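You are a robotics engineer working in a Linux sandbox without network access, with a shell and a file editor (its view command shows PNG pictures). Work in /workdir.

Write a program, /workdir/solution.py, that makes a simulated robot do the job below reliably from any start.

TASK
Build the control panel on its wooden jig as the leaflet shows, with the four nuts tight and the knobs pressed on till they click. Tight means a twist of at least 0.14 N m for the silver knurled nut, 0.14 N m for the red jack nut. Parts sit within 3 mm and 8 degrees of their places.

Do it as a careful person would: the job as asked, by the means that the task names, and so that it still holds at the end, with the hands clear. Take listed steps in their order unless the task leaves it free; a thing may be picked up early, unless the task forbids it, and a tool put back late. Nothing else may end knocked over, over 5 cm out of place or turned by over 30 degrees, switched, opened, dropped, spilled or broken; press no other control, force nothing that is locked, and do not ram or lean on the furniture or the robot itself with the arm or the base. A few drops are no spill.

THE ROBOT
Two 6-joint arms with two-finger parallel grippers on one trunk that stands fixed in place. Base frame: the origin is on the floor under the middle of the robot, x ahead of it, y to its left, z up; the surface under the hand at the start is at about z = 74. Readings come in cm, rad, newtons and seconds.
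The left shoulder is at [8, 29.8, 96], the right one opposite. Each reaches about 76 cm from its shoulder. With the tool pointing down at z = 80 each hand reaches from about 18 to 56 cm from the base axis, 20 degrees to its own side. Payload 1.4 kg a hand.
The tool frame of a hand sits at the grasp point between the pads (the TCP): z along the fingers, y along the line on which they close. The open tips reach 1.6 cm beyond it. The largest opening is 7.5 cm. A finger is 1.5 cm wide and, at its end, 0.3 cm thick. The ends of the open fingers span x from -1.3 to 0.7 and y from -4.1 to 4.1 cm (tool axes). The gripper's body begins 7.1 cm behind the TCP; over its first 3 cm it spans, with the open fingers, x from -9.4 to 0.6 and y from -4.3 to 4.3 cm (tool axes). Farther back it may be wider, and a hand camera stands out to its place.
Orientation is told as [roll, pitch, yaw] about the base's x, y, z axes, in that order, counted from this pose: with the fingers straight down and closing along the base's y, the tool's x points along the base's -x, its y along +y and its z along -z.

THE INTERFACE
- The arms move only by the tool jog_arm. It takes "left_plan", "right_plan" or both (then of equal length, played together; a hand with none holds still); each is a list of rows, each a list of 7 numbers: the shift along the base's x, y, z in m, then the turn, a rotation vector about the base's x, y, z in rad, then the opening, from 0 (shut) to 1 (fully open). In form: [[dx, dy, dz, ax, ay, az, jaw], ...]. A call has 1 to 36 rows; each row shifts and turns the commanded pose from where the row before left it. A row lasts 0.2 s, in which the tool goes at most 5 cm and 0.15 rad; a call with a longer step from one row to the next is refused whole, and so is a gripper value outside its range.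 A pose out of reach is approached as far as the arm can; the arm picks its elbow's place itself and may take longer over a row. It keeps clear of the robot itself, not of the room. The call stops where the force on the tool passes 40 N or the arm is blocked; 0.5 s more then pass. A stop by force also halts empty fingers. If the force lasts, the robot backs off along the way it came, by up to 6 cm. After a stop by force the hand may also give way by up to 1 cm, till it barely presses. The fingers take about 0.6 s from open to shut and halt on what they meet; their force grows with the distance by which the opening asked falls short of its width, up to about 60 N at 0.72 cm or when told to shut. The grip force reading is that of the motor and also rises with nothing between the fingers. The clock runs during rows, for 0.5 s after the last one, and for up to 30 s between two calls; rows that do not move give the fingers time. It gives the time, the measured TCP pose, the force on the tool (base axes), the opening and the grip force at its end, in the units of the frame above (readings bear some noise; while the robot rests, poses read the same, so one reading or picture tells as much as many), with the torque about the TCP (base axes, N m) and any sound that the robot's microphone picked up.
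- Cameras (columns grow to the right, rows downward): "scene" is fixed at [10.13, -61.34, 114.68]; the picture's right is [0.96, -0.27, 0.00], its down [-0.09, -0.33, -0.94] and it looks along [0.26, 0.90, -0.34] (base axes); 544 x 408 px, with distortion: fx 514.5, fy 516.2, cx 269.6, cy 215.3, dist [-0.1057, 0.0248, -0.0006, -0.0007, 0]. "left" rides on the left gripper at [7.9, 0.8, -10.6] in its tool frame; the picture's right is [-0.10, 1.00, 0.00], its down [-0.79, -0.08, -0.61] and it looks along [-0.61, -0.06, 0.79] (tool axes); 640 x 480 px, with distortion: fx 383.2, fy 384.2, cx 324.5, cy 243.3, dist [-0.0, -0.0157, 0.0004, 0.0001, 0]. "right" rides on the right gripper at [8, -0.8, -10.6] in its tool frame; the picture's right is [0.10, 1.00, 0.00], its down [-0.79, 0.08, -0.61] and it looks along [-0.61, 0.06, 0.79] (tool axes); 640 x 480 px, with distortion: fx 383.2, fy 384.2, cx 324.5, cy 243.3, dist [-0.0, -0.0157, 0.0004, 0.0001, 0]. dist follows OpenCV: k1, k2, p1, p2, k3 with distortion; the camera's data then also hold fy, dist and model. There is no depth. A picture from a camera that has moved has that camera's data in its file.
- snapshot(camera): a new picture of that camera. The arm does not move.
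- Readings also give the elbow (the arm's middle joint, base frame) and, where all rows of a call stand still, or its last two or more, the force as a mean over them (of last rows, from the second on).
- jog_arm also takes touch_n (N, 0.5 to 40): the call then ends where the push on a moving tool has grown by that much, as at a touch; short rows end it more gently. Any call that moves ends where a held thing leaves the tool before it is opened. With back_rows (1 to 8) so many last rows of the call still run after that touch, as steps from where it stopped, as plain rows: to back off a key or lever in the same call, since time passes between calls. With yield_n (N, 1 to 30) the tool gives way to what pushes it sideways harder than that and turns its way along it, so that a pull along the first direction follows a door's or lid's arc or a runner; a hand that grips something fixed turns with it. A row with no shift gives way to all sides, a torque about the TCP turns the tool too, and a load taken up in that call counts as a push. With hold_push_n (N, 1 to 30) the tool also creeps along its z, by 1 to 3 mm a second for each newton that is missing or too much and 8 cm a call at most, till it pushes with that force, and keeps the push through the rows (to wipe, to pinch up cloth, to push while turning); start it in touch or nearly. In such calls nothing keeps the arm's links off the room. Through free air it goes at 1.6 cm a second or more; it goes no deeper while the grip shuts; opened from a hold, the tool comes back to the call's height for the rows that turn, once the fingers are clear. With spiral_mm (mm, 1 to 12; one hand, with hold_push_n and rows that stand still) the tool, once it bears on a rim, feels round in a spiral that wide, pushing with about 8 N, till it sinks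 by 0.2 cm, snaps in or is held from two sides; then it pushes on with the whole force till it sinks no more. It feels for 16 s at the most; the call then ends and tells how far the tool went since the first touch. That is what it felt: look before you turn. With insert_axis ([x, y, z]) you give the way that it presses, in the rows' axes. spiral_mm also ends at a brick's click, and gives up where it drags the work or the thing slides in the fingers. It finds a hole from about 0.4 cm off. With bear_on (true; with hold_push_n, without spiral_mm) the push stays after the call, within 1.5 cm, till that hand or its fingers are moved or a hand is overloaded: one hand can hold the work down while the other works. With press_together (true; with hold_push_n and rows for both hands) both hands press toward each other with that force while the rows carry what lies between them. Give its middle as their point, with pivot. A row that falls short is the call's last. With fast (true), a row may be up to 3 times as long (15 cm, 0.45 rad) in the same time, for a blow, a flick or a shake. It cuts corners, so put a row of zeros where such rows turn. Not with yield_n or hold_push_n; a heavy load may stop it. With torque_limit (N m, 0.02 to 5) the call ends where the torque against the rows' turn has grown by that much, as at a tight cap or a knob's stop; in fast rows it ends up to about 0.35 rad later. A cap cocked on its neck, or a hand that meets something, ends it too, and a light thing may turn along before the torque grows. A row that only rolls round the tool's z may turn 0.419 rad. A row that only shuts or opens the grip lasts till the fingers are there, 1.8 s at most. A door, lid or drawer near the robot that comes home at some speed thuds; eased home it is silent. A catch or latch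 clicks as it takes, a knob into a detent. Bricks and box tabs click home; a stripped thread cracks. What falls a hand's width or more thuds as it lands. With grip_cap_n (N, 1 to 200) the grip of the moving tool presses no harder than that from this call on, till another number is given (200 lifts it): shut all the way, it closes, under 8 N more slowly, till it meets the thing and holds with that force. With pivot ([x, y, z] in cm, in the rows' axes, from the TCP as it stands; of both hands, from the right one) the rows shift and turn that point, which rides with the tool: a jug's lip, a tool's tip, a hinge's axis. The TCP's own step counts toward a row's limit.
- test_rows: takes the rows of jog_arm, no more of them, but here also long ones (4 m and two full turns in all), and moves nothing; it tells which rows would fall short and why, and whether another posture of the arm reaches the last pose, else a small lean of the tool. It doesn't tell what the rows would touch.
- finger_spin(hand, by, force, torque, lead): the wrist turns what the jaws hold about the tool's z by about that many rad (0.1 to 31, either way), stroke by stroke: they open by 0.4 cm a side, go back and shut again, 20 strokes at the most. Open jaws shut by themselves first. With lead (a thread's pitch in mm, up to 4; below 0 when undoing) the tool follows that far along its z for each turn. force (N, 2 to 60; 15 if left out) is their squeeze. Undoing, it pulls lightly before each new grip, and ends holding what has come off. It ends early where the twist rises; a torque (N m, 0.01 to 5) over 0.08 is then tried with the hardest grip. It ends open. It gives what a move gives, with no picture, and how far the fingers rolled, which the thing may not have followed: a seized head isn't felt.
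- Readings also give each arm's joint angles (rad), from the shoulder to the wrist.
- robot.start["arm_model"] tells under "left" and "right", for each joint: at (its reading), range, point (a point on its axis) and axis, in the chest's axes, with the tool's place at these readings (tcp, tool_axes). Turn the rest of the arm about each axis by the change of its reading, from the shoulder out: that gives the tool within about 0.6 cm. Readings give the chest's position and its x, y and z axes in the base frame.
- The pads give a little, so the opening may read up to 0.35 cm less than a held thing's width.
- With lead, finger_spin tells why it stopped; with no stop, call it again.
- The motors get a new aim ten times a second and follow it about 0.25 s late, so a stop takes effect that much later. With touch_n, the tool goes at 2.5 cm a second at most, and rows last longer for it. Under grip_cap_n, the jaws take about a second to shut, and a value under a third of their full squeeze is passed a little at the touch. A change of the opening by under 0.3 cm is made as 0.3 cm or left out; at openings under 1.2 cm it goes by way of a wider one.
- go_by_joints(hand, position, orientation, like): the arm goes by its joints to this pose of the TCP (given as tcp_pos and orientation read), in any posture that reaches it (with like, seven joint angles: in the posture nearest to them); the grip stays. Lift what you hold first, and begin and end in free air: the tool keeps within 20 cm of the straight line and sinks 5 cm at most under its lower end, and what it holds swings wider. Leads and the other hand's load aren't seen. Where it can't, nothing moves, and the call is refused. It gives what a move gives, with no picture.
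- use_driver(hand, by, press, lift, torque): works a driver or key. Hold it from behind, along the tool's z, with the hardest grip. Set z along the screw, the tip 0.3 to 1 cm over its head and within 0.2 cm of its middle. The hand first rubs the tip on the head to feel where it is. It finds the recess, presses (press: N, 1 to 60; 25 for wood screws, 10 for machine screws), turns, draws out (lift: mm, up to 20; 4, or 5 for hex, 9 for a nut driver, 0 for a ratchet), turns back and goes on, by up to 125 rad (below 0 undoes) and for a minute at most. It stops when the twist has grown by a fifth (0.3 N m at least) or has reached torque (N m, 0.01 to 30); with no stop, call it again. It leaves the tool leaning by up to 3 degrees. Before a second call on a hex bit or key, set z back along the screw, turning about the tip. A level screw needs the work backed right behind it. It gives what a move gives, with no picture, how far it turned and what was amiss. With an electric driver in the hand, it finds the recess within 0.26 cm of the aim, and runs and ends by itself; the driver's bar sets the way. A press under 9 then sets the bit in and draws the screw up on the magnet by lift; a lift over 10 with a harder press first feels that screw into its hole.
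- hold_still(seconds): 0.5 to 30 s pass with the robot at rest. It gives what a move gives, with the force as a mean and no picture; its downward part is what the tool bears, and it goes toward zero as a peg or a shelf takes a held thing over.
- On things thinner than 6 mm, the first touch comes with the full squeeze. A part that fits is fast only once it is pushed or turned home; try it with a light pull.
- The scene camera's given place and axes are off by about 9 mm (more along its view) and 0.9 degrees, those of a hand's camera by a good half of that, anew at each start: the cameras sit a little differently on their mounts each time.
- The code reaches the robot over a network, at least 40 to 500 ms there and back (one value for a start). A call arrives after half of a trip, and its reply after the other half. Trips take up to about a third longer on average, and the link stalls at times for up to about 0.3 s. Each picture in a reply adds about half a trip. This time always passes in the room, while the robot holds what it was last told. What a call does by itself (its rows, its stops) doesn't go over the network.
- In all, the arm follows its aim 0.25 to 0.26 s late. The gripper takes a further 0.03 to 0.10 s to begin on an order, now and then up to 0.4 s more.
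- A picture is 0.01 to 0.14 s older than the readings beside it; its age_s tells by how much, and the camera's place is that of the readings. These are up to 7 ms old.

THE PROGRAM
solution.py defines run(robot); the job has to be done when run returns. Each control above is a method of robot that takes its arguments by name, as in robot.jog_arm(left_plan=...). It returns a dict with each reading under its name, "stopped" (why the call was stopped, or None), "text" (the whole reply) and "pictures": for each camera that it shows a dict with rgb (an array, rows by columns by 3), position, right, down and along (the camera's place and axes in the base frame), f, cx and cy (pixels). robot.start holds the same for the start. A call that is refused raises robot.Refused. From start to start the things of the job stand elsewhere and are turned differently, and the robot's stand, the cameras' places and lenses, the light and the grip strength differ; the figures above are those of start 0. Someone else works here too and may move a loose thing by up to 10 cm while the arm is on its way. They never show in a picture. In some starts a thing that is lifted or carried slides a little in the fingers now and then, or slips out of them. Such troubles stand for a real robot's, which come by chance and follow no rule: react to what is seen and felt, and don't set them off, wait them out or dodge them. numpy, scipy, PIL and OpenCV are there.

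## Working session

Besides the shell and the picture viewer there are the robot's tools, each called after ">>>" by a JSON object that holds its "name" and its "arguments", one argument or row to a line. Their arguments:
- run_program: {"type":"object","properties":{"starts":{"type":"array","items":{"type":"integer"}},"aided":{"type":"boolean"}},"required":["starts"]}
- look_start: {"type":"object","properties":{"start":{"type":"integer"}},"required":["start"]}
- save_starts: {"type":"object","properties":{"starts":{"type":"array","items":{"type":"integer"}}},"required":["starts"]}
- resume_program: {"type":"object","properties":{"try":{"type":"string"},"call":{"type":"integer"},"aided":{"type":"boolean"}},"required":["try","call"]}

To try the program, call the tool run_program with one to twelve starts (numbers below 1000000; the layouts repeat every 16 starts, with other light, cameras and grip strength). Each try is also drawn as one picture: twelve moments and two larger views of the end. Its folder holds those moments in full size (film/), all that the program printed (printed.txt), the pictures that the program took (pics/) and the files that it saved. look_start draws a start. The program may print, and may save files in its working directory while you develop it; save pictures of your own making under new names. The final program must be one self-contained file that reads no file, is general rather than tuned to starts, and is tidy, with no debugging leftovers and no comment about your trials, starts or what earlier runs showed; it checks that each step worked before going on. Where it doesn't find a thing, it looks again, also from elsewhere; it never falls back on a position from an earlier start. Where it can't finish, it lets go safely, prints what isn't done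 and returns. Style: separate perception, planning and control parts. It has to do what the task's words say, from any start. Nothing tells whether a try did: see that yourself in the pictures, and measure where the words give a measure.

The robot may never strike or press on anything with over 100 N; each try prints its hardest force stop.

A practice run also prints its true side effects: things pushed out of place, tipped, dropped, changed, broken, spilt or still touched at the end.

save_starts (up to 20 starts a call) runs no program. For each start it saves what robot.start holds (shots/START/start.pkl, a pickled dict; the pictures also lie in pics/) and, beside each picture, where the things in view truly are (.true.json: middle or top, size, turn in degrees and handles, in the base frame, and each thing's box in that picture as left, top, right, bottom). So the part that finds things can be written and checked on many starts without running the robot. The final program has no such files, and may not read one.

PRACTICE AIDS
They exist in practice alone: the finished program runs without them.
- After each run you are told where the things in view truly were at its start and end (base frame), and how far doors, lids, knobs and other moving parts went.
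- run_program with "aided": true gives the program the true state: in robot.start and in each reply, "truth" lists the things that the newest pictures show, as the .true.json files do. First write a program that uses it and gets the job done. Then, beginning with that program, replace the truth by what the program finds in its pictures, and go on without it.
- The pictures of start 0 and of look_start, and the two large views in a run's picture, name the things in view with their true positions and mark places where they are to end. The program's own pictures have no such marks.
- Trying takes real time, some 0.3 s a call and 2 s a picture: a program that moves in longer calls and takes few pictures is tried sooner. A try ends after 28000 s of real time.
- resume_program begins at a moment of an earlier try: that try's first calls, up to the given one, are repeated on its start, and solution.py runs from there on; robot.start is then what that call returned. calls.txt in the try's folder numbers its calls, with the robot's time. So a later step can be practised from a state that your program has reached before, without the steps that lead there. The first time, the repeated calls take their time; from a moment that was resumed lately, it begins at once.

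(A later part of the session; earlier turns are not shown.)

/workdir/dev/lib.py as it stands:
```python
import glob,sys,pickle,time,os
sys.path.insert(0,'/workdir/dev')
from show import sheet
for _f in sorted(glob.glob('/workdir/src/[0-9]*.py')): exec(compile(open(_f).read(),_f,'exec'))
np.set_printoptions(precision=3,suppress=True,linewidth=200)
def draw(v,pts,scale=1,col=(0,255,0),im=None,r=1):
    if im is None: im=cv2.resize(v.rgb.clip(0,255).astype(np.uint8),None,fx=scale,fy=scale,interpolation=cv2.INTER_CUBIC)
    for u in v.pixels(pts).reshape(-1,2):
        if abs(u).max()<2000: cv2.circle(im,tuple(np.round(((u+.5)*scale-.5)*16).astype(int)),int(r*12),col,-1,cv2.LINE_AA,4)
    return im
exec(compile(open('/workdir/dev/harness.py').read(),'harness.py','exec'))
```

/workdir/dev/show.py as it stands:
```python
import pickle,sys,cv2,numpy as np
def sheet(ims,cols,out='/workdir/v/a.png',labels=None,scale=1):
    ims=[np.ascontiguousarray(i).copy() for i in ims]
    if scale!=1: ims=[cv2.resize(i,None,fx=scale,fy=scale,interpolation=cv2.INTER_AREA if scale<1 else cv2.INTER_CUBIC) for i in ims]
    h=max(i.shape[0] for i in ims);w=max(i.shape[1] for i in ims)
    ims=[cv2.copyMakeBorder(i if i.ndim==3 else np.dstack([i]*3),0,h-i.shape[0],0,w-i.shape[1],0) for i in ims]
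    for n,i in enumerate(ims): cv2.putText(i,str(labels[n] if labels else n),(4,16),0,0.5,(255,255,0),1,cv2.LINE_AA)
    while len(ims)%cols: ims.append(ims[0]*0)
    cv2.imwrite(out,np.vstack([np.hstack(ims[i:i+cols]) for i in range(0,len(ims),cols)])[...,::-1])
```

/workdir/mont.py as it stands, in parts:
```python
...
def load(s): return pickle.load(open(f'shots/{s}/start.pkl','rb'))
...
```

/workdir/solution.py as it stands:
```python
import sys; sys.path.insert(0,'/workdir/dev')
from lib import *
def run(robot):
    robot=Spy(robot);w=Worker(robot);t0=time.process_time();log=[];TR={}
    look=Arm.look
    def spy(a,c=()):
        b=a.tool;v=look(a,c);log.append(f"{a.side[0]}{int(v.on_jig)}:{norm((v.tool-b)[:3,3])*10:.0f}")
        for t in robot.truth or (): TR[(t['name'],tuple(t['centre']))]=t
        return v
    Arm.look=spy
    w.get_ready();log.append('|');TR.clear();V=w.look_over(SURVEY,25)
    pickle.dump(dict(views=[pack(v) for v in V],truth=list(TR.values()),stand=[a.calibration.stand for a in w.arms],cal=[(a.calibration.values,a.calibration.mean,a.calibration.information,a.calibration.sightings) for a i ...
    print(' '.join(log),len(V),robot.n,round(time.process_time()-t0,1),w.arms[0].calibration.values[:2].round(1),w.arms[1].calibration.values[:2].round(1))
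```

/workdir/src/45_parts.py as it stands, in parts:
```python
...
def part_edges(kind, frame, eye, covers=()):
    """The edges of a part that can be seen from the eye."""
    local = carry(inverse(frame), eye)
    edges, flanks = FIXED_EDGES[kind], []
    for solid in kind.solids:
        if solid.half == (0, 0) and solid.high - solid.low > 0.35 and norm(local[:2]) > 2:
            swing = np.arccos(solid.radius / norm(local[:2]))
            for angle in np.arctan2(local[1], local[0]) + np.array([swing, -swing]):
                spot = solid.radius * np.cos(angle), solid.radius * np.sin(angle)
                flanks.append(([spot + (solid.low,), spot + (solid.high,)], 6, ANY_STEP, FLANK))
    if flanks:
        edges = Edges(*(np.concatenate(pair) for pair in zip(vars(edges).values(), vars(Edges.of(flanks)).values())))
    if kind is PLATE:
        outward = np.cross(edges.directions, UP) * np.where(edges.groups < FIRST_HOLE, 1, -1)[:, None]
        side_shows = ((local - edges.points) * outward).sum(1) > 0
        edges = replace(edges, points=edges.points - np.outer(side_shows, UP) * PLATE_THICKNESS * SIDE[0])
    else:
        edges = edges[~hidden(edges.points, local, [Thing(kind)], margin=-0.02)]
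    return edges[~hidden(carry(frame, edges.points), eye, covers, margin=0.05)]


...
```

```bash
cd /workdir; cat dev/exp.py; cat dev/d4.py; cat sh.py; ls runs/012_start1 runs/012_start1/pics | head -40; cat runs/012_start1/printed.txt | head -60
```

```text
from lib import *
def goto(a,T):
    a.swing_to(a.joints_for(T[None])[0]);a.settle(T,.1,2)
def boot(robot,side):
    st=dict(robot.start);A={s:Arm(robot,s,st) for s in('left','right')}
    for s,a in A.items(): a.swing_to(a.linkage.backward(pose(hand_turn(0),(27,-42*a.linkage.sense,96))))
    a=A[side];sg=-a.linkage.sense;pics=[]
    for p,t in(((30,20*sg,96),0),((30,8*sg,96),10),((38,4*sg,96),10)):
        a.swing_to(a.linkage.backward(pose(hand_turn(0,np.radians(t)),p)));pics.append(robot.snapshot(camera=side)['pictures'][side])
    f=find_mount(View(dict(pics[0],rgb=np.mean([p['rgb'] for p in pics],0))),a.linkage.mount);a.calibration.set_mount(f.values,f.information)
    v=a.look();print('jig',v.on_jig,a.calibration.values[:3])
    for yaw,t,h,y in((0,0,12,0),(-50,10,9,2),(-90,0,11,0),(30,15,8,2),(-20,-8,8,-3),(-70,20,8,-2),(0,10,6,3),(-30,0,6,0)):
        R=hand_turn(np.radians(yaw*sg),np.radians(t));cam=R@[7.9,0,-10.6];d=R@[-.37,0,.93]
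        T=pose(R,np.array([0,y*sg,0])-d*(h+cam[2])/-d[2]-cam)
        if a.calibration.slack(a.calibration.backward(T))<.03: continue
        goto(a,T);b=a.tool;v=a.look();print('cal',v.on_jig,(v.tool-b)[:3,3],a.drift)
    return A
def keep(robot,name,obj): pickle.dump(obj,open(f'/workdir/dev/ck_{name}.pkl','wb'));print('CHECKPOINT',name,'call',robot.n)
def restore(robot,name):
    o=pickle.load(open(f'/workdir/dev/ck_{name}.pkl','rb'))
    for a in o['A'].values(): a.robot=robot
    return o
def st(a,tag=''): print(f'{tag:10s}',a.robot.n,'p',a.tool[:3,3].round(2),'aim-told',((a.aim-a.told)[:3,3]).round(2),'F',a.force.round(1),'M',a.reading('wrist_torque'),'o',a.opening,a.reading('finger_force'))
def grasp_pose(th,yaw,tilt,tipz):
    R=hand_turn(np.radians(yaw),np.radians(tilt));return pose(R,th.place+[0,0,tipz]-R@[-.1,0,TIP])
def pick(a,th,yaw,tilt,tipz,cap=20,tag='p',width=None):
    k=th.kind;a.jaw=(width or 2*k.radius)+1.6
    goto(a,shift(z=6)@grasp_pose(th,yaw,tilt,tipz));H=shift(z=k.height+.6-tipz)@grasp_pose(th,yaw,tilt,tipz);a.move(H);a.settle(H)
    v=a.look();f=fit_part(k,th.frame,[v],spread(.3,.3,.05,.003,.003,.1 if k.has_tab else .001),(8,5,3,2));print('fit',f.values,f.share(),v.on_jig);th.frame=f.frame
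    G=grasp_pose(th,yaw,tilt,tipz);a.move(shift(z=.5)@G,step=1);a.move(G);a.settle(G);st(a,'at grasp')
    held=inverse(a.tool)@th.frame;held[1,3]=0
    a.set_jaw(0,grip_cap_n=cap);st(a,'shut')
    a.move(shift(z=5.5)@G);v=a.look();held=inhand(a,v,k,held,tag)
    return held
def inhand(a,v,k,held,tag):
    f=fit_part(k,v.tool@held,[v],spread(.1,.1,.06,.02,.02,.05 if k.has_tab else .001),(5,3,2,2));print('inhand',tag,f.values[:3],deg(f.values[3:]),f.share(),'y',(inverse(v.tool)@f.frame)[1,3].round(3))
    sv(tag,v,carry(f.frame,part_edges(k,f.frame,v.eye[:3,3]).points),crop=(220,110,420,270),scale=3)
    return inverse(v.tool)@f.frame
def bring(a,k,held,seat,gap,tag,off=(0,0)):
    T=lambda z:shift(off[0],off[1],z)@seat@inverse(held)
    goto(a,T(gap+3));a.move(T(gap+.3));v=a.look();held=inhand(a,v,k,held,tag);a.move(T(gap));a.settle(T(gap),.04,4)
    print('part at',(a.tool@held)[:3,3]-seat[:3,3],deg(untwist(inverse(seat)@a.tool@held)[3:]))
    return held,T
def inhand(a,v,k,held,tag):
    fs=[fit_part(k,v.tool@held@upright((0,0,0),y),[v],spread(.08,.08,.03,.01,.01,.1 if k.has_tab else .001),(5,3,2,2)) for y in ((0,-.14,.14,-.28,.28) if k.has_tab else (0,))]
    f=max(fs,key=lambda f:f.share(TAB_EDGE));d=untwist(inverse(v.tool@held)@f.frame)
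    print('inhand',tag,d[:3].round(2),deg(d[3:]),round(f.share(),2),round(f.share(TAB_EDGE),2),'y',(inverse(v.tool)@f.frame)[1,3].round(3))
    sv(tag,v,carry(f.frame,part_edges(k,f.frame,v.eye[:3,3]).points),crop=(220,110,420,270),scale=3)
    return inverse(v.tool)@f.frame
def circle(a,seat,held,z,r,yaw=0.,n=16):
    t=np.arange(1,n+1)/n;rr=r*np.sin(np.pi*t)**.5*(t<1)
    P=seat@upright(np.c_[rr*np.cos(4*np.pi*t),rr*np.sin(4*np.pi*t),z+0*t],yaw*np.sin(6*np.pi*t))@inverse(held)
    return a.jog(a.joints_for(P),touching=True)
def part(a,held,seat,tag): d=untwist(inverse(seat)@a.tool@held);print(f'  {tag:8s}',a.robot.n,d[:3].round(2),deg(d[3:]),'F',a.force.round(1),'M',a.reading('wrist_torque'),a.opening);return d
def spin(a,axis,held,y0,y1,z0,z1,**k):
    n=int(np.ceil(abs(y1-y0)/.12));t=np.arange(1,n+1)/n
    return a.jog(a.joints_for(upright(np.c_[axis[0]+0*t,axis[1]+0*t,z0+(z1-z0)*t],y0+(y1-y0)*t)@inverse(held)),**k)
def nutfit(a,k,axis,tag,cov=()):
    v=a.look(cov);fs=[fit_part(k,upright((axis[0],axis[1],z)),[v],spread(.03,.03,.2,.02,.02,.001),(4,3,2),cov) for z in(1.05,1.25,1.45)];f=max(fs,key=lambda f:f.share())
    print('  seen nut',v.on_jig,f.frame[:3,3]-[axis[0],axis[1],0],deg(lean(f.frame)),round(f.share(),2));sv(tag,v,carry(f.frame,part_edges(k,f.frame,v.eye[:3,3]).points),crop=(220,110,420,270),scale=3)
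    return f.frame
def tz(a,near):
    T=truth_things(a.robot.truth,(38.1,5));t=min(T,key=lambda t:norm(t.place-near)+9*(t.kind not in(SILVER_NUT,RED_NUT,KNOB)));return t.place,deg(heading(t.frame))
def restore(robot,name,n=0,fresh=False):
    o=pickle.load(open(f'/workdir/dev/ck_{name}.pkl','rb'));robot.n=n
    for a in o['A'].values():
        a.robot=robot
        if fresh: a.state.update(robot.start);a.aim=a.linkage.forward(a.q+a.lag)[0]
    return o
def holdat(tilt,tipz,x=.1):
    R=hand_turn(0,np.radians(tilt));return inverse(pose(R,np.array([0,0,tipz])-R@[x,0,TIP]))
from lib import *
fixed=Bench().fixed[:2];out={}
for d in sorted(glob.glob('/workdir/runs/01[347]*'))[int(sys.argv[1])::2]:
    if not os.path.exists(d+'/survey.pkl'): continue
    V,T,D=load_survey(d);t0=time.time();cov=fixed+[Thing(SHELF,D['stand'][0])]
    F=search_table(V,cov,True);msg=[];pickle.dump(F,open(d+'/found.pkl','wb'))
    for t in T:
        m=[f for f in F if norm(f.place[:2]-t.place[:2])<.7 and f.kind is t.kind]
        if not m: msg.append('MISS '+t.kind.name)
        elif t.kind is PLATE:
            f=m[0];tt=[x for x in D['truth'] if 'panel' in x['name']][0];six=Rotation.from_matrix(f.frame[:3,:3]).as_euler('ZXY',degrees=True)
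            msg.append(f"plate err {(f.place-t.place).round(2)} yaw {deg(wrap(heading(f.frame)-heading(t.frame)))} pitch/roll {six[1:].round(1)} true tilt {tt['tilt']} share {measure_plate([f.frame],clearest(V,carry(f.frame,PLATE_HOLES),cov,4),cov,(2,)).share():.2f}")
    msg+=[f'EXTRA {f.kind.name}{f.place.round(1)}' for f in F if not any(norm(f.place[:2]-t.place[:2])<.7 and f.kind is t.kind for t in T)]
    bl={k.name[0]:[round(float(np.mean([tint(k,f.frame,v)[1] for v in clearest(V,f.place[None],cov,3)])),2) for f in F if f.kind is k] for k in(VOLUME,TONE)}
    print(d[-11:],f'{time.time()-t0:.1f}s',*msg,*bl.values())
import sys,glob,cv2
sys.path.insert(0,'/workdir/dev')
from show import sheet
d=sorted(glob.glob('/workdir/runs/*'))[-1] if sys.argv[1]=='-' else glob.glob('/workdir/runs/'+sys.argv[1])[0]
fs=[f for p in sys.argv[4:] for f in sorted(glob.glob(f'{d}/{p}.*g'))]
sheet([cv2.imread(f)[...,::-1] for f in fs],int(sys.argv[2]),labels=[f.split('/')[-1][:-4] for f in fs],scale=float(sys.argv[3]))
runs/012_start1:
calls.txt
film
film.png
k0.png
k1.png
k2.png
k3.png
m00.png
m01.png
m08.png
m13.png
m15.png
n0.png
n1.png
pics
printed.txt
solution.py

runs/012_start1/pics:
473_left.json
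473_left.png
481_left.json
481_left.png
485_left.json
485_left.png
506_left.json
506_left.png
510_left.json
510_left.png
518_left.json
518_left.png
526_left.json
526_left.png
533_left.json
533_left.png
544_left.json
544_left.png
549_left.json
549_left.png
fit [0.114 0.01  0.058 0.    0.    0.   ] 0.8026315789473685 False
at grasp   421 p [ 3.17 17.32 -0.3 ] aim-told [0.06 0.12 0.04] F [-1.7  0.5  1.1] M [-0.01, 0.0, -0.03] o 3.58 0.1
shut       422 p [ 3.18 17.34 -0.34] aim-told [0.04 0.04 0.08] F [0.  0.2 0.4] M [0.0, -0.01, -0.01] o 1.89 49.6
inhand k0 [ 0.04 -0.01  0.02] [-0.  -0.2  0. ] 0.96 0.0 y -0.015
inhand k1 [0.   0.01 0.01] [ 0.1 -0.2  0. ] 0.89 0.0 y -0.008
part at [0.05  0.012 0.289] [0.  0.4 0.2]
  down0.0  432 [ 0.13  0.08 -0.07] [ 0.1 -0.  -0.1] F [ 0.5  0.  -0.2] M [-0.01, 0.0, 0.05] 1.86
  down-0.2 433 [ 0.12  0.08 -0.12] [ 0.1 -0.  -0.1] F [ 1.3 -1.   0.6] M [0.03, 0.02, 0.03] 1.86
  down-0.4 434 [ 0.06  0.06 -0.33] [-0.   0.1 -0.1] F [0.7 0.  0.5] M [-0.03, 0.01, -0.01] 1.86
  down-0.6 435 [ 0.06  0.06 -0.5 ] [ 0.   0.2 -0.1] F [-0.3 -0.3  0.1] M [-0.01, 0.03, -0.01] 1.86
  down-0.8 436 [ 0.08  0.06 -0.66] [ 0.   0.2 -0.1] F [-0.2 -0.1  0.2] M [-0.01, 0.03, 0.01] 1.86
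  down-1.0 437 [ 0.11  0.02 -0.84] [ 0.   0.2 -0.1] F [-0.6  0.1 -0.1] M [0.01, 0.06, 0.01] 1.86
  down-1.2 438 [ 0.08 -0.01 -0.98] [-0.   0.1 -0.2] F [2.6 0.  3.9] M [0.03, 0.05, 0.01] 1.86
  down-1.4 439 [ 0.06  0.   -1.03] [ 0.   0.2 -0.2] F [-0.6  0.4  3.9] M [-0.02, 0.0, -0.01] 1.86
  down-1.6 440 [ 0.05  0.01 -1.08] [ 0.   0.2 -0.1] F [-0.9  0.9  9. ] M [0.03, -0.03, -0.03] 1.86
  down-1.8 441 [ 0.02  0.01 -1.12] [ 0.   0.3 -0.1] F [ 1.6 -0.8 13.3] M [0.0, -0.05, -0.01] 1.86
  down-2.0 442 [-0.02  0.01 -1.17] [ 0.   0.4 -0.1] F [-0.6 -0.2 15.5] M [-0.02, -0.02, 0.01] 1.86
[443] heard: snap
  down-2.2 443 [-0.04  0.   -1.29] [-0.   0.4 -0.1] F [-0.6 -0.2 15.5] M [0.09, 0.04, -0.02] 1.86
  down-2.4 444 [-0.06  0.   -1.32] [ 0.   0.4 -0.1] F [ 0.3 -0.4 17.7] M [0.09, 0.04, 0.03] 1.86
  down-2.6 445 [-0.12  0.01 -1.36] [-0.   0.5 -0.1] F [ 1.5 -2.  23.2] M [0.08, -0.01, 0.03] 1.86
  down-2.8 446 [-0.22 -0.02 -1.44] [-0.1  1.1  0. ] F [ 1.  -1.6 25. ] M [0.01, -0.07, -0.04] 1.86
  down-3.0 447 [-0.31  0.05 -1.52] [-0.1  1.1  0.2] F [ 0.1 -2.1 27.3] M [0.05, -0.08, 0.02] 1.86
inhand k2 [-0.01  0.    0.02] [ 0.1 -0.1  0. ] 0.96 0.0 y -0.005
   truth (array([0.8 , 6.6 , 1.95]), np.float64(-19.0))
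   truth (array([0.8 , 6.6 , 1.95]), np.float64(-20.0))
fit [ 0.289  0.01   0.022  0.    -0.    -0.   ] 0.7865168539325843 False
at grasp   465 p [14.14 -2.38 -0.73] aim-told [-0.08  0.07 -0.07] F [-0.4  0.9  4.9] M [0.13, 0.01, 0.04] o 3.78 0.1
shut       466 p [14.22 -2.42 -0.65] aim-told [-0.24 -0.   -0.15] F [-0.3  0.3  2.8] M [0.06, 0.05, 0.0] o 2.05 19.3
inhand n0 [-0.18 -0.02 -0.05] [0.  0.3 0. ] 0.91 0.0 y -0.017
inhand n1 [ 0.02  0.   -0.01] [-0.   0.3 -0. ] 0.87 0.0 y -0.014
part at [ 0.222 -0.03   1.173] [-0.2 -0.2 -0.2]
  down0.8  480 [0.11 0.04 0.81] [-0.1 -0.2 -0.2] F [-0.1 -0.1  0.5] M [0.01, 0.02, -0.01] 2.02
  down0.6  481 [ 0.14 -0.    0.63] [-0.  -0.1 -0.2] F [ 0.1  0.1 -0.1] M [0.02, 0.03, 0.01] 2.02
  down0.4  482 [0.15 0.   0.52] [-0.1 -0.1 -0.2] F [-0.4  0.4  1. ] M [-0.02, -0.01, -0.04] 2.02
35.94671368598938
  turn0    483 [ 0.03 -0.17  0.51] [   0.4   -0.4 -114.5] F [ 0.6  0.3 -0.3] M [0.0, -0.04, -0.01] 2.02
  seen nut False [ 0.066 -0.038  1.4  ] 1.0 0.73
   truth (array([ 0.9, -6.6,  1.4]), np.float64(49.0))
  turn1    488 [ 0.04 -0.15  0.73] [  -0.2   -0.1 -114.2] F [ 2.3 -1.7  0.8] M [0.01, 0.04, 0.09] 2.02
  seen nut True [ 0.009 -0.01   1.344] 0.7 0.74
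   truth (array([ 0.9, -6.6,  1.4]), np.float64(-63.0))
  turn2    493 [-0.04 -0.03  0.66] [   0.1   -0.1 -114.4] F [-3.3  0.7  0.2] M [-0.02, -0.01, 0.03] 2.05
  turn3    497 [0.09 0.01 0.64] [   0.5   -0.2 -114.3] F [-0.9  0.1 -0.7] M [0.0, -0.04, 0.04] 2.02
  turn4    501 [0.08 0.   0.6 ] [   0.1    0.1 -114.1] F [ 0.9 -1.4  0.1] M [-0.01, 0.04, 0.05] 1.98
  turn5    505 [ 0.04 -0.02  0.57] [   0.4    0.4 -114.4] F [-2.5  1.   0.1] M [-0.01, 0.02, 0.04] 1.98
  turn6    509 [ 0.13 -0.03  0.58] [   0.3    0.4 -114.4] F [-2.   0.3 -0.2] M [-0.01, -0.01, 0.04] 2.02
  turn7    513 [0.1  0.06 0.43] [   1.1    0.3 -114.2] F [-1.2  1.5  0.2] M [0.0, -0.06, 0.05] 2.02
  turn8    517 [0.02 0.03 0.34] [   0.6    0.4 -114.4] F [-2.2  0.6  0.3] M [0.01, -0.04, 0.01] 2.02
  seen nut True [-0.022  0.008  1.119] 0.8 0.77
   truth (array([ 0.9, -6.6,  1.2]), np.float64(-99.0))
  turn9    522 [0.08 0.02 0.37] [   0.6    0.1 -114.2] F [-2.4  2.1  2.6] M [-0.01, -0.02, 0.02] 1.98
  turn10   526 [0.12 0.04 0.37] [   0.7    0.1 -114. ] F [ 1.9 -1.9  1.5] M [0.02, 0.01, 0.06] 2.02
  turn11   530 [ 0.02 -0.09  0.31] [   0.6   -0.3 -114.1] F [-2.3  0.  -0.3] M [0.01, 0.02, 0.04] 2.02
  turn12   534 [0.07 0.01 0.21] [   0.8    0.2 -114.1] F [-1.1  1.3  0.7] M [-0.05, -0.05, 0.04] 2.02
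[538] stopped: stopped in row 11 (left hand): the torque grew by the amount asked; the commanded pose is now the measured one
  turn13   538 [-0.19  0.12  0.22] [ -0.5   0.8 -63.1] F [ 1.3 -0.7  1.9] M [0.01, -0.05, 0.02] 2.02
  seen nut True [0.035 0.006 1.064] 1.2 0.79
   truth (array([ 1. , -6.6,  1. ]), np.float64(140.0))
  turn14   543 [0.03 0.1  0.2 ] [  -0.     0.1 -113.7] F [-1.1  0.2 -0.2] M [0.01, 0.01, 0.14] 2.11
```

View /workdir/start0/pics/000_scene.png

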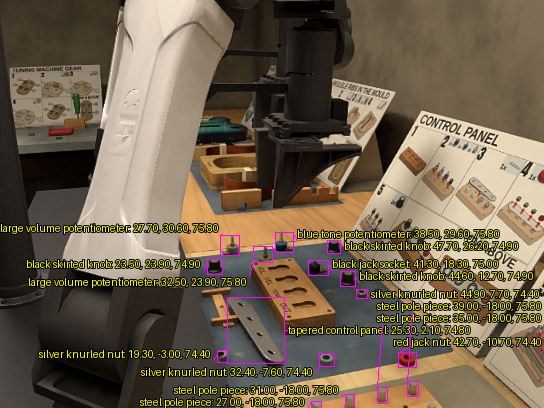

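```bash
cd /workdir; for n in 008 009 010 011 012; do echo "=== $n"; cat runs/${n}_start1/solution.py; done; tail -12 runs/012_start1/printed.txt; echo; cat runs/009_start1/printed.txt | tail -40
```

```text
=== 008
import sys; sys.path.insert(0,'/workdir/dev')
from exp import *
def run(robot):
    robot=Spy(robot);c=restore(robot,'a');A=c['A'];things=c['things'];a=A['left'];robot.n=33
    for i,pk,yaw,tilt,off in((0,0,0,0,(.15,0)),(1,1,-80,0,(-.15,0)),(2,2,-135,15,(0,.15)),(3,3,-110,0,(.1,-.1))):
        th=things[i];held=pick(a,th,yaw,tilt,.8,tag=f'p{i}');seat=upright(POCKETS[pk])
        held,T=bring(a,th.kind,held,seat,.85,f'h{i}',off)
        a.move(T(.35),touching=True);part(a,held,seat,'rim')
        for r in(.12,.22,.3):
            circle(a,seat,held,.3,r,.04);part(a,held,seat,'circ')
            a.move(shift(z=-.1)@seat@inverse(held),touching=True,step=.2)
            if part(a,held,seat,'push')[2]<.2: break
        a.set_jaw(3.6);a.move(T(4));v=a.look()
        f=fit_part(th.kind,seat,[v],spread(.1,.1,.2,.03,.03,.05),(5,3,2,2));print('RESULT',f.values[:3],deg(f.values[3:]),f.share());th.frame=f.frame
        a.move(T(8))
    keep(robot,'b',dict(A=A,things=things))
    th=things[4];G=lambda z:th.frame@pose(hand_turn(-np.pi/2),(0,.3,TIP-.6+z))
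    a.jaw=5.5;goto(a,G(8));v=a.look();f=fit_part(PLATE,th.frame,[v],spread(.3,.3,.1,.02,.02,.05),(8,5,3,2));th.frame=f.frame;print('plate',f.values,f.share())
    a.move(G(2));a.move(G(0));a.settle(G(0));st(a);held=inverse(a.tool)@th.frame;a.set_jaw(0,grip_cap_n=30);st(a)
    a.move(G(6.5),step=1);st(a)
    def ih(tag):
        v=a.look(things[:4]);f=fit_part(PLATE,v.tool@held,[v],spread(.1,.1,.05,.03,.03,.04),(8,5,3,2));print('ih',v.on_jig,f.values[:3],deg(f.values[3:]),f.share());sv(tag,v,carry(f.frame,FIXED_EDGES[PLATE].points),scale=1);return inverse(v.tool)@f.frame
    held=ih('q0');seat=upright((.896,0,1.0));T=lambda z:shift(z=z)@seat@inverse(held)
    a.move(T(4));a.move(T(2.6));held=ih('q1');a.settle(T(2.5));part(a,held,seat,'over')
    for z in(1.8,1.0): a.move(T(z),step=.3);part(a,held,seat,'down')
    a.settle(T(1.0));ih('q2')
    for z in(.6,.3,0,-.2): a.move(T(z),step=.3,touching=True);part(a,held,seat,'down')
    ih('q3');a.set_jaw(5.5);a.move(T(5));v=a.look(things[:4]);f=fit_part(PLATE,seat,[v],spread(.1,.1,.2,.03,.03,.04),(8,5,3,2),things[:4]);print('RESULT',f.values,f.share());th.frame=f.frame
    sv('q4',v,carry(f.frame,FIXED_EDGES[PLATE].points),scale=1);a.move(T(9))
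    keep(robot,'c',dict(A=A,things=things))
=== 009
import sys; sys.path.insert(0,'/workdir/dev')
from exp import *
def run(robot):
    robot=Spy(robot);c=restore(robot,'b');A=c['A'];things=c['things'];a=A['left'];robot.n=148
    th=things[4];G=lambda z:th.frame@pose(hand_turn(-np.pi/2),(0,.3,TIP-.6+z))
    def ih(tag):
        v=a.look(things[:4]);f=fit_part(PLATE,v.tool@held,[v],spread(.1,.1,.05,.03,.03,.04),(8,5,3,2));print('ih',v.on_jig,f.values[:3],deg(f.values[3:]),f.share());sv(tag,v,carry(f.frame,FIXED_EDGES[PLATE].points),scale=1);return inverse(v.tool)@f.frame
    for k in range(3):
        a.jaw=5.5;goto(a,G(8));v=a.look();f=fit_part(PLATE,th.frame,[v],spread(.3,.3,.1,.02,.02,.05),(8,5,3,2));th.frame=f.frame;print('plate',f.values,f.share())
        a.move(G(2));a.move(G(0));a.settle(G(0));st(a);held=inverse(a.tool)@th.frame;a.set_jaw(0,grip_cap_n=30);st(a)
        if a.move(G(1.5),step=1): continue
        st(a);held=ih('q0')
        if a.move(G(6.5),step=1): continue
        st(a);break
    held=ih('q0b');seat=upright((.896,0,1.0));T=lambda z:shift(z=z)@seat@inverse(held)
    a.move(T(4));a.move(T(2.6));held=ih('q1');a.settle(T(2.5));part(a,held,seat,'over')
    for z in(1.8,1.0): a.move(T(z),step=.3);part(a,held,seat,'down')
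    a.settle(T(1.0));ih('q2')
    for z in(.6,.3,0,-.2): a.move(T(z),step=.3,touching=True);part(a,held,seat,'down')
    ih('q3');a.set_jaw(5.5);a.move(T(5));v=a.look(things[:4]);f=fit_part(PLATE,seat,[v],spread(.1,.1,.2,.03,.03,.04),(8,5,3,2),things[:4]);print('RESULT',f.values,f.share());th.frame=f.frame
    sv('q4',v,carry(f.frame,FIXED_EDGES[PLATE].points),scale=1);a.move(T(9))
    keep(robot,'c',dict(A=A,things=things))
=== 010
import sys; sys.path.insert(0,'/workdir/dev')
from exp import *
def run(robot):
    robot=Spy(robot);c=restore(robot,'c');A=c['A'];things=c['things'];a=A['left'];robot.n=182;cov=things[:5]
    th=things[5];th.frame=upright(th.place,np.radians(-60));held=pick(a,th,-60,20,.2,tag='n0');ax=POCKETS[0,:2]
    seat=upright((*ax,1.0),.2);held,T=bring(a,th.kind,held,seat,2.2,'n1')
    for z in(1.2,.6,.4,.2):a.move(T(z),step=.3,touching=True);part(a,held,seat,f'down{z}')
    z=1.2
    for i in range(16):
        s=spin(a,ax,held,.2,-1.4,z,z-.02,touching=True,torque_limit=.2);d=part(a,held,seat,f'turn{i}');y=.2+d[5]
        if i%2==0 or s: nutfit(a,th.kind,ax,f'm{i:02}');print('   truth',tz(a,seat[:3,3]))
        a.set_jaw(2.5);z=max(z-.02,.95)
        spin(a,ax,held,y,.2,z,z+.1)
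        if s: break
        a.set_jaw(0)
    a.move(T(6));keep(robot,'d',dict(A=A,things=things))
=== 011
import sys; sys.path.insert(0,'/workdir/dev')
from exp import *
def run(robot):
    robot=Spy(robot);c=restore(robot,'d',283,True);A=c['A'];things=c['things'];a=A['left'];a.lag*=0;a.jaw=2.5
    th=things[5];ax=POCKETS[0,:2];seat=upright((*ax,1.0),.2);held=holdat(20,.36);z=1.2
    a.settle(upright((*ax,z),.2)@inverse(held),.02);cap=20;n=0
    for i in range(22):
        part(a,held,seat,'open');a.set_jaw(0,grip_cap_n=cap);M=[]
        if i<6: s=spin(a,ax,held,.2,-1.4,z,z-.03,touching=True);M.append(a.reading('wrist_torque')[2])
        else:
            for k in range(8):
                spin(a,ax,held,.2-.2*k,-.2*k,z,z,touching=True);M.append(a.reading('wrist_torque')[2])
                if M[-1]>.6: break
        d=part(a,held,seat,f'turn{i}');y=.2+d[5];a.set_jaw(2.5)
        if i%2 or i>5: robot.snapshot(camera='left')
        print('   M',M,'cap',cap,'truth',tz(a,seat[:3,3]));z=max(z-.03,1.0)
        spin(a,ax,held,y,.2,z,z)
        if max(M)>.15:
            n+=1;cap=[20,20,30,45,60,60][n]
            if n==5: break
    a.move(shift(z=6)@a.tool);keep(robot,'e',dict(A=A,things=things))
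=== 012
import sys; sys.path.insert(0,'/workdir/dev')
from exp import *
def run(robot):
    robot=Spy(robot);c=restore(robot,'e',410);A=c['A'];things=c['things'];a=A['left'];cov=things[:5];t0=time.time()
    a.move(shift(z=3)@a.tool)
    th=things[10];th.frame=upright(th.place,np.radians(-30));held=pick(a,th,-30,0,.55,tag='k0',cap=45);ax=POCKETS[0,:2]
    seat=upright((*ax,3.0),-.5);held,T=bring(a,th.kind,held,seat,.3,'k1',(.1,0))
    for z in np.arange(0,-3.2,-.2):
        a.move(T(z),step=.3,touching=True);part(a,held,seat,f'down{z:.1f}')
        if a.force[2]>30: break
    v=a.look(cov);inhand(a,v,KNOB,held,'k2');print('   truth',tz(a,seat[:3,3]))
    a.move(T(-1),touching=True);a.set_jaw(3.5);a.move(T(2.5));v=a.look(cov);sv('k3',v,crop=(220,70,420,230),scale=3);print('   truth',tz(a,seat[:3,3]));a.move(T(6))
    th=things[8];th.frame=upright(th.place,np.radians(-30));held=pick(a,th,-30,25,.3,tag='n0',cap=20);ax=POCKETS[3,:2]
    a.move(shift(z=3)@a.tool)
    seat=upright((*ax,1.0),0);held,T=bring(a,th.kind,held,seat,1.1,'n1',(.15,0))
    for z in(.8,.6,.4):a.move(T(z),step=.3,touching=True);part(a,held,seat,f'down{z}')
    print(time.time()-t0);z=1.45
    for i in range(22):
        s=spin(a,ax,held,0,-2.0,z,z-.03,touching=True,torque_limit=.25);d=part(a,held,seat,f'turn{i}');y=d[5]
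        a.set_jaw(2.9);z=1.7 if i==0 else max(z-.035,1.0)
        if i in(0,1,8) or s: nutfit(a,th.kind,ax,f'm{i:02}');print('   truth',tz(a,seat[:3,3]))
        held=holdat(25,.35);spin(a,ax,held,y,0,z,z)
        if s and y>-.6: break
        a.set_jaw(0,grip_cap_n=20 if i<14 else 45)
    a.set_jaw(2.9);a.move(shift(z=6)@a.tool);print(time.time()-t0)
  turn11   530 [ 0.02 -0.09  0.31] [   0.6   -0.3 -114.1] F [-2.3  0.  -0.3] M [0.01, 0.02, 0.04] 2.02
  turn12   534 [0.07 0.01 0.21] [   0.8    0.2 -114.1] F [-1.1  1.3  0.7] M [-0.05, -0.05, 0.04] 2.02
[538] stopped: stopped in row 11 (left hand): the torque grew by the amount asked; the commanded pose is now the measured one
  turn13   538 [-0.19  0.12  0.22] [ -0.5   0.8 -63.1] F [ 1.3 -0.7  1.9] M [0.01, -0.05, 0.02] 2.02
  seen nut True [0.035 0.006 1.064] 1.2 0.79
   truth (array([ 1. , -6.6,  1. ]), np.float64(140.0))
  turn14   543 [0.03 0.1  0.2 ] [  -0.     0.1 -113.7] F [-1.1  0.2 -0.2] M [0.01, 0.01, 0.14] 2.11
[547] stopped: stopped in row 3 (left hand): the torque grew by the amount asked; the commanded pose is now the measured one
  turn15   547 [0.07 0.   0.26] [-0.1 -0.3 -6.8] F [-0.8  0.4  0.1] M [0.02, -0.03, -0.12] 2.05
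  seen nut True [ 0.008 -0.024  0.997] 1.6 0.79
   truth (array([ 1. , -6.6,  1. ]), np.float64(131.0))
116.44441318511963

plate [ 0.008  0.026  0.044 -0.002  0.003  0.004] 0.9772727272727273
           156 p [-10.95  -1.94  -0.32] aim-told [-0.02  0.17  0.06] F [ 0.7 -0.5  0.2] M [-0.01, -0.04, -0.03] o 5.5 0.1
           157 p [-10.95  -1.83  -0.35] aim-told [-0.02  0.06  0.09] F [ 0.1 -0.2  0.2] M [-0.02, -0.02, -0.01] o 3.52 28.9
           158 p [-10.94  -1.87   1.01] aim-told [-0.06  0.11  0.26] F [ 0.6  0.  -2.1] M [0.0, -0.01, 0.0] o 3.52 28.4
ih True [ 0.024 -0.207 -0.005] [-0.  -0.5  0.1] 0.9467455621301775
           160 p [-10.99  -1.78   6.03] aim-told [0.   0.06 0.32] F [-0.4 -0.9 -2.2] M [-0.03, 0.0, 0.03] o 3.52 28.2
ih True [-0.001  0.002  0.   ] [ 0.1  0.2 -0.1] 0.8461538461538461
ih False [0.003 0.012 0.021] [-0.  -0.1  0.1] 0.9464285714285714
  over     167 [-0.02  0.09  2.43] [ 0.2  0.4 -0.1] F [ 0.3 -1.2 -1.3] M [-0.02, 0.01, -0.01] 3.52
  down     168 [ 0.05 -0.06  1.87] [-0.2 -0.1 -0.2] F [ 1.6 -1.3 -2.8] M [0.03, 0.03, -0.02] 3.52
  down     169 [-0.06 -0.07  1.14] [-0.1 -0.3  0.2] F [ 0.6 -0.8 -0.4] M [0.01, 0.01, -0.01] 3.52
ih True [-0.002 -0.006 -0.   ] [ 0.1 -0.2 -0. ] 0.8816568047337278
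  down     174 [-0.   -0.01  0.59] [-0.1 -0.1 -0.1] F [ 1.  -2.  -1.9] M [0.0, 0.02, 0.0] 3.52
  down     175 [ 0.01 -0.02  0.41] [-0.2 -0.2 -0.2] F [-0.2 -0.2 -0.8] M [0.0, 0.02, 0.0] 3.52
  down     176 [ 0.   -0.    0.09] [-0.2 -0.2 -0.2] F [-0.2 -0.1 -0.8] M [-0.01, 0.01, 0.02] 3.52
  down     177 [ 0.01 -0.02 -0.06] [-0.2 -0.2 -0.2] F [-1.4  1.   1.2] M [0.02, 0.06, 0.01] 3.52
ih True [-0.005  0.013  0.005] [ 0.2 -0.  -0. ] 0.8154761904761905
RESULT [-0.032 -0.04  -0.025 -0.008  0.    -0.003] 0.9379310344827586
CHECKPOINT c call 182
```

```bash
cd /workdir; sed -i '/^SIDE=\[0\]/d; s/PLATE_THICKNESS \* SIDE\[0\]/PLATE_THICKNESS * 0.6/' src/45_parts.py; (python dev/d4.py 0 > dev/o0.txt 2>&1 &  python dev/d4.py 1 > dev/o1.txt 2>&1; wait); cat dev/o0.txt dev/o1.txt
```

```text
013_start15 10.4s MISS tone potentiometer MISS plate [-0.22, -0.16] []
014_start11 8.4s plate err [ 0.03  0.03 -0.04] yaw -0.4 pitch/roll [-0.6  8. ] true tilt 9 share 0.99 MISS red nut MISS silver nut [-0.14, -0.26] [0.45]
/014_start2 8.1s plate err [ 0.01 -0.01 -0.03] yaw 0.0 pitch/roll [ 0.  -1.3] true tilt 0 share 0.98 [-0.15, -0.12] [0.44]
/014_start4 8.0s plate err [ 0.01  0.   -0.05] yaw 0.1 pitch/roll [-0.  -1.2] true tilt 0 share 0.97 [-0.18, -0.3] [0.42]
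/014_start6 8.5s plate err [ 0.02 -0.01 -0.02] yaw 0.1 pitch/roll [ 0.1 -0.4] true tilt 0 share 0.99 [-0.22, -0.3] [0.75]
/014_start8 9.8s plate err [ 0.   -0.04 -0.27] yaw 0.1 pitch/roll [  1.6 -20.7] true tilt 22 share 0.67 [-0.17, -0.16, -0.39] [0.55]
017_start10 7.9s plate err [ 0.02 -0.   -0.  ] yaw 0.0 pitch/roll [-0.  0.] true tilt 0 share 1.00 [-0.16, -0.28] [0.73]
017_start14 8.4s plate err [ 0.02  0.03 -0.01] yaw 0.2 pitch/roll [ 0.  -1.1] true tilt 0 share 0.99 [-0.23, -0.11] [0.78]
017_start19 8.5s plate err [ 0.03  0.05 -0.07] yaw 0.2 pitch/roll [ 0.6 17.2] true tilt 18 share 0.99 [-0.18, -0.26] [0.66]
017_start31 7.9s plate err [-0.15  0.04  0.03] yaw 1.1 pitch/roll [-4.9 -5.1] true tilt 7 share 0.93 [-0.22, -0.15] [0.82]
013_start13 8.5s plate err [ 0.05 -0.02 -0.01] yaw -0.0 pitch/roll [-0.   0.5] true tilt 0 share 0.73 [-0.14, -0.26] [0.82]
014_start13 7.8s plate err [ 0.04 -0.02 -0.02] yaw 0.0 pitch/roll [ 0.  -0.6] true tilt 0 share 0.97 [-0.11, -0.26] [0.82]
/014_start3 8.3s plate err [ 0.03  0.05 -0.08] yaw 0.1 pitch/roll [ 0.6 17.1] true tilt 18 share 0.99 [-0.16, -0.25] [0.64]
/014_start5 7.9s plate err [ 0.01 -0.04 -0.05] yaw -0.7 pitch/roll [ 4.3 -4.9] true tilt 6 share 0.98 [-0.19, -0.2] [0.33]
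/014_start7 7.9s plate err [0.01 0.03 0.01] yaw 0.3 pitch/roll [-0.  -0.4] true tilt 0 share 1.00 [-0.16, -0.28] [0.55]
/017_start0 8.3s plate err [ 0.04  0.03 -0.  ] yaw 0.8 pitch/roll [ 0.9 23.3] true tilt 24 share 0.93 [-0.22, -0.08] [0.79]
017_start12 8.2s plate err [-0.01 -0.    0.  ] yaw -0.4 pitch/roll [0.1 0.3] true tilt 0 share 0.99 [-0.13, -0.16] [0.72]
017_start17 8.8s plate err [ 0.01 -0.02 -0.02] yaw 0.3 pitch/roll [-0.  -0.8] true tilt 0 share 0.98 [-0.21, -0.23] [0.38]
017_start27 8.4s plate err [ 0.03  0.07 -0.06] yaw -0.4 pitch/roll [-0.7  8.1] true tilt 9 share 0.96 MISS red nut [-0.17, -0.27] [0.5]
/017_start9 8.0s plate err [-0.   -0.04 -0.01] yaw 0.3 pitch/roll [0.1 0.1] true tilt 0 share 0.96 [-0.2, -0.17] [0.44]
```

```bash
cd /workdir; grep -E "M \[|stopped|heard" runs/011_start1/printed.txt | grep -E "^   M|stopped|heard" | tail -14; tail -5 runs/012_start1/calls.txt; grep -n "snap\b" runs/012_start1/calls.txt | head -3; python - <<'E'
import pickle
s=pickle.load(open('/workdir/shots/1/start.pkl','rb'));print([k for k in s])
E
```

```text
   M [0.01] cap 20 truth (array([0.9, 6.6, 1.2]), np.float64(-40.0))
   M [0.05] cap 20 truth (array([0.8, 6.6, 1.2]), np.float64(-130.0))
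   M [0.03] cap 20 truth (array([0.8, 6.6, 1.2]), np.float64(142.0))
   M [-0.02] cap 20 truth (array([0.8, 6.6, 1.1]), np.float64(53.0))
   M [0.02] cap 20 truth (array([0.8, 6.6, 1.1]), np.float64(-28.0))
   M [0.01] cap 20 truth (array([0.8, 6.6, 1.1]), np.float64(-116.0))
   M [0.04, 0.03, -0.02, 0.04, -0.01, 0.04, 0.03, 0.02] cap 20 truth (array([0.8, 6.6, 1.1]), np.float64(154.0))
   M [0.02, 0.07, 0.08, 0.04, 0.01, 0.02, 0.07, 0.06] cap 20 truth (array([0.9, 6.6, 1. ]), np.float64(64.0))
   M [0.04, 0.05, 0.08, 0.09, 0.11, 0.12, 0.05, 0.1] cap 20 truth (array([0.9, 6.6, 1. ]), np.float64(18.0))
   M [0.03, 0.09, 0.12, 0.1, 0.22, 0.15, 0.11, 0.05] cap 20 truth (array([1. , 6.6, 1. ]), np.float64(-27.0))
   M [0.02, 0.04, 0.11, 0.09, 0.04, 0.17, 0.13, 0.0] cap 20 truth (array([0.9, 6.6, 1. ]), np.float64(-30.0))
   M [0.08, 0.07, 0.14, 0.18, 0.11, 0.03, 0.22, 0.16] cap 30 truth (array([0.9, 6.6, 1. ]), np.float64(-44.0))
   M [0.37, 0.25, 0.04, 0.43, 0.26, 0.08, 0.39, 0.25] cap 45 truth (array([0.9, 6.6, 1. ]), np.float64(-44.0))
   M [0.36, 0.2, 0.04, 0.43, 0.24, 0.07, 0.33, 0.3] cap 60 truth (array([0.9, 6.6, 1. ]), np.float64(-44.0))
548 844.0 s jog_arm
549 844.2 s snapshot
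550 845.2 s jog_arm
551 846.1 s jog_arm
552 847.5 s jog_arm
['stopped', 'text', 'time', 'left_tcp_pos', 'left_orientation', 'left_contact_force', 'left_wrist_torque', 'left_opening', 'left_finger_force', 'left_joint angles', 'left_elbow', 'right_tcp_pos', 'right_orientation', 'right_contact_force', 'right_wrist_torque', 'right_opening', 'right_finger_force', 'right_joint angles', 'right_elbow', 'chest position', 'chest axes', 'pictures', 'arm_model']
```

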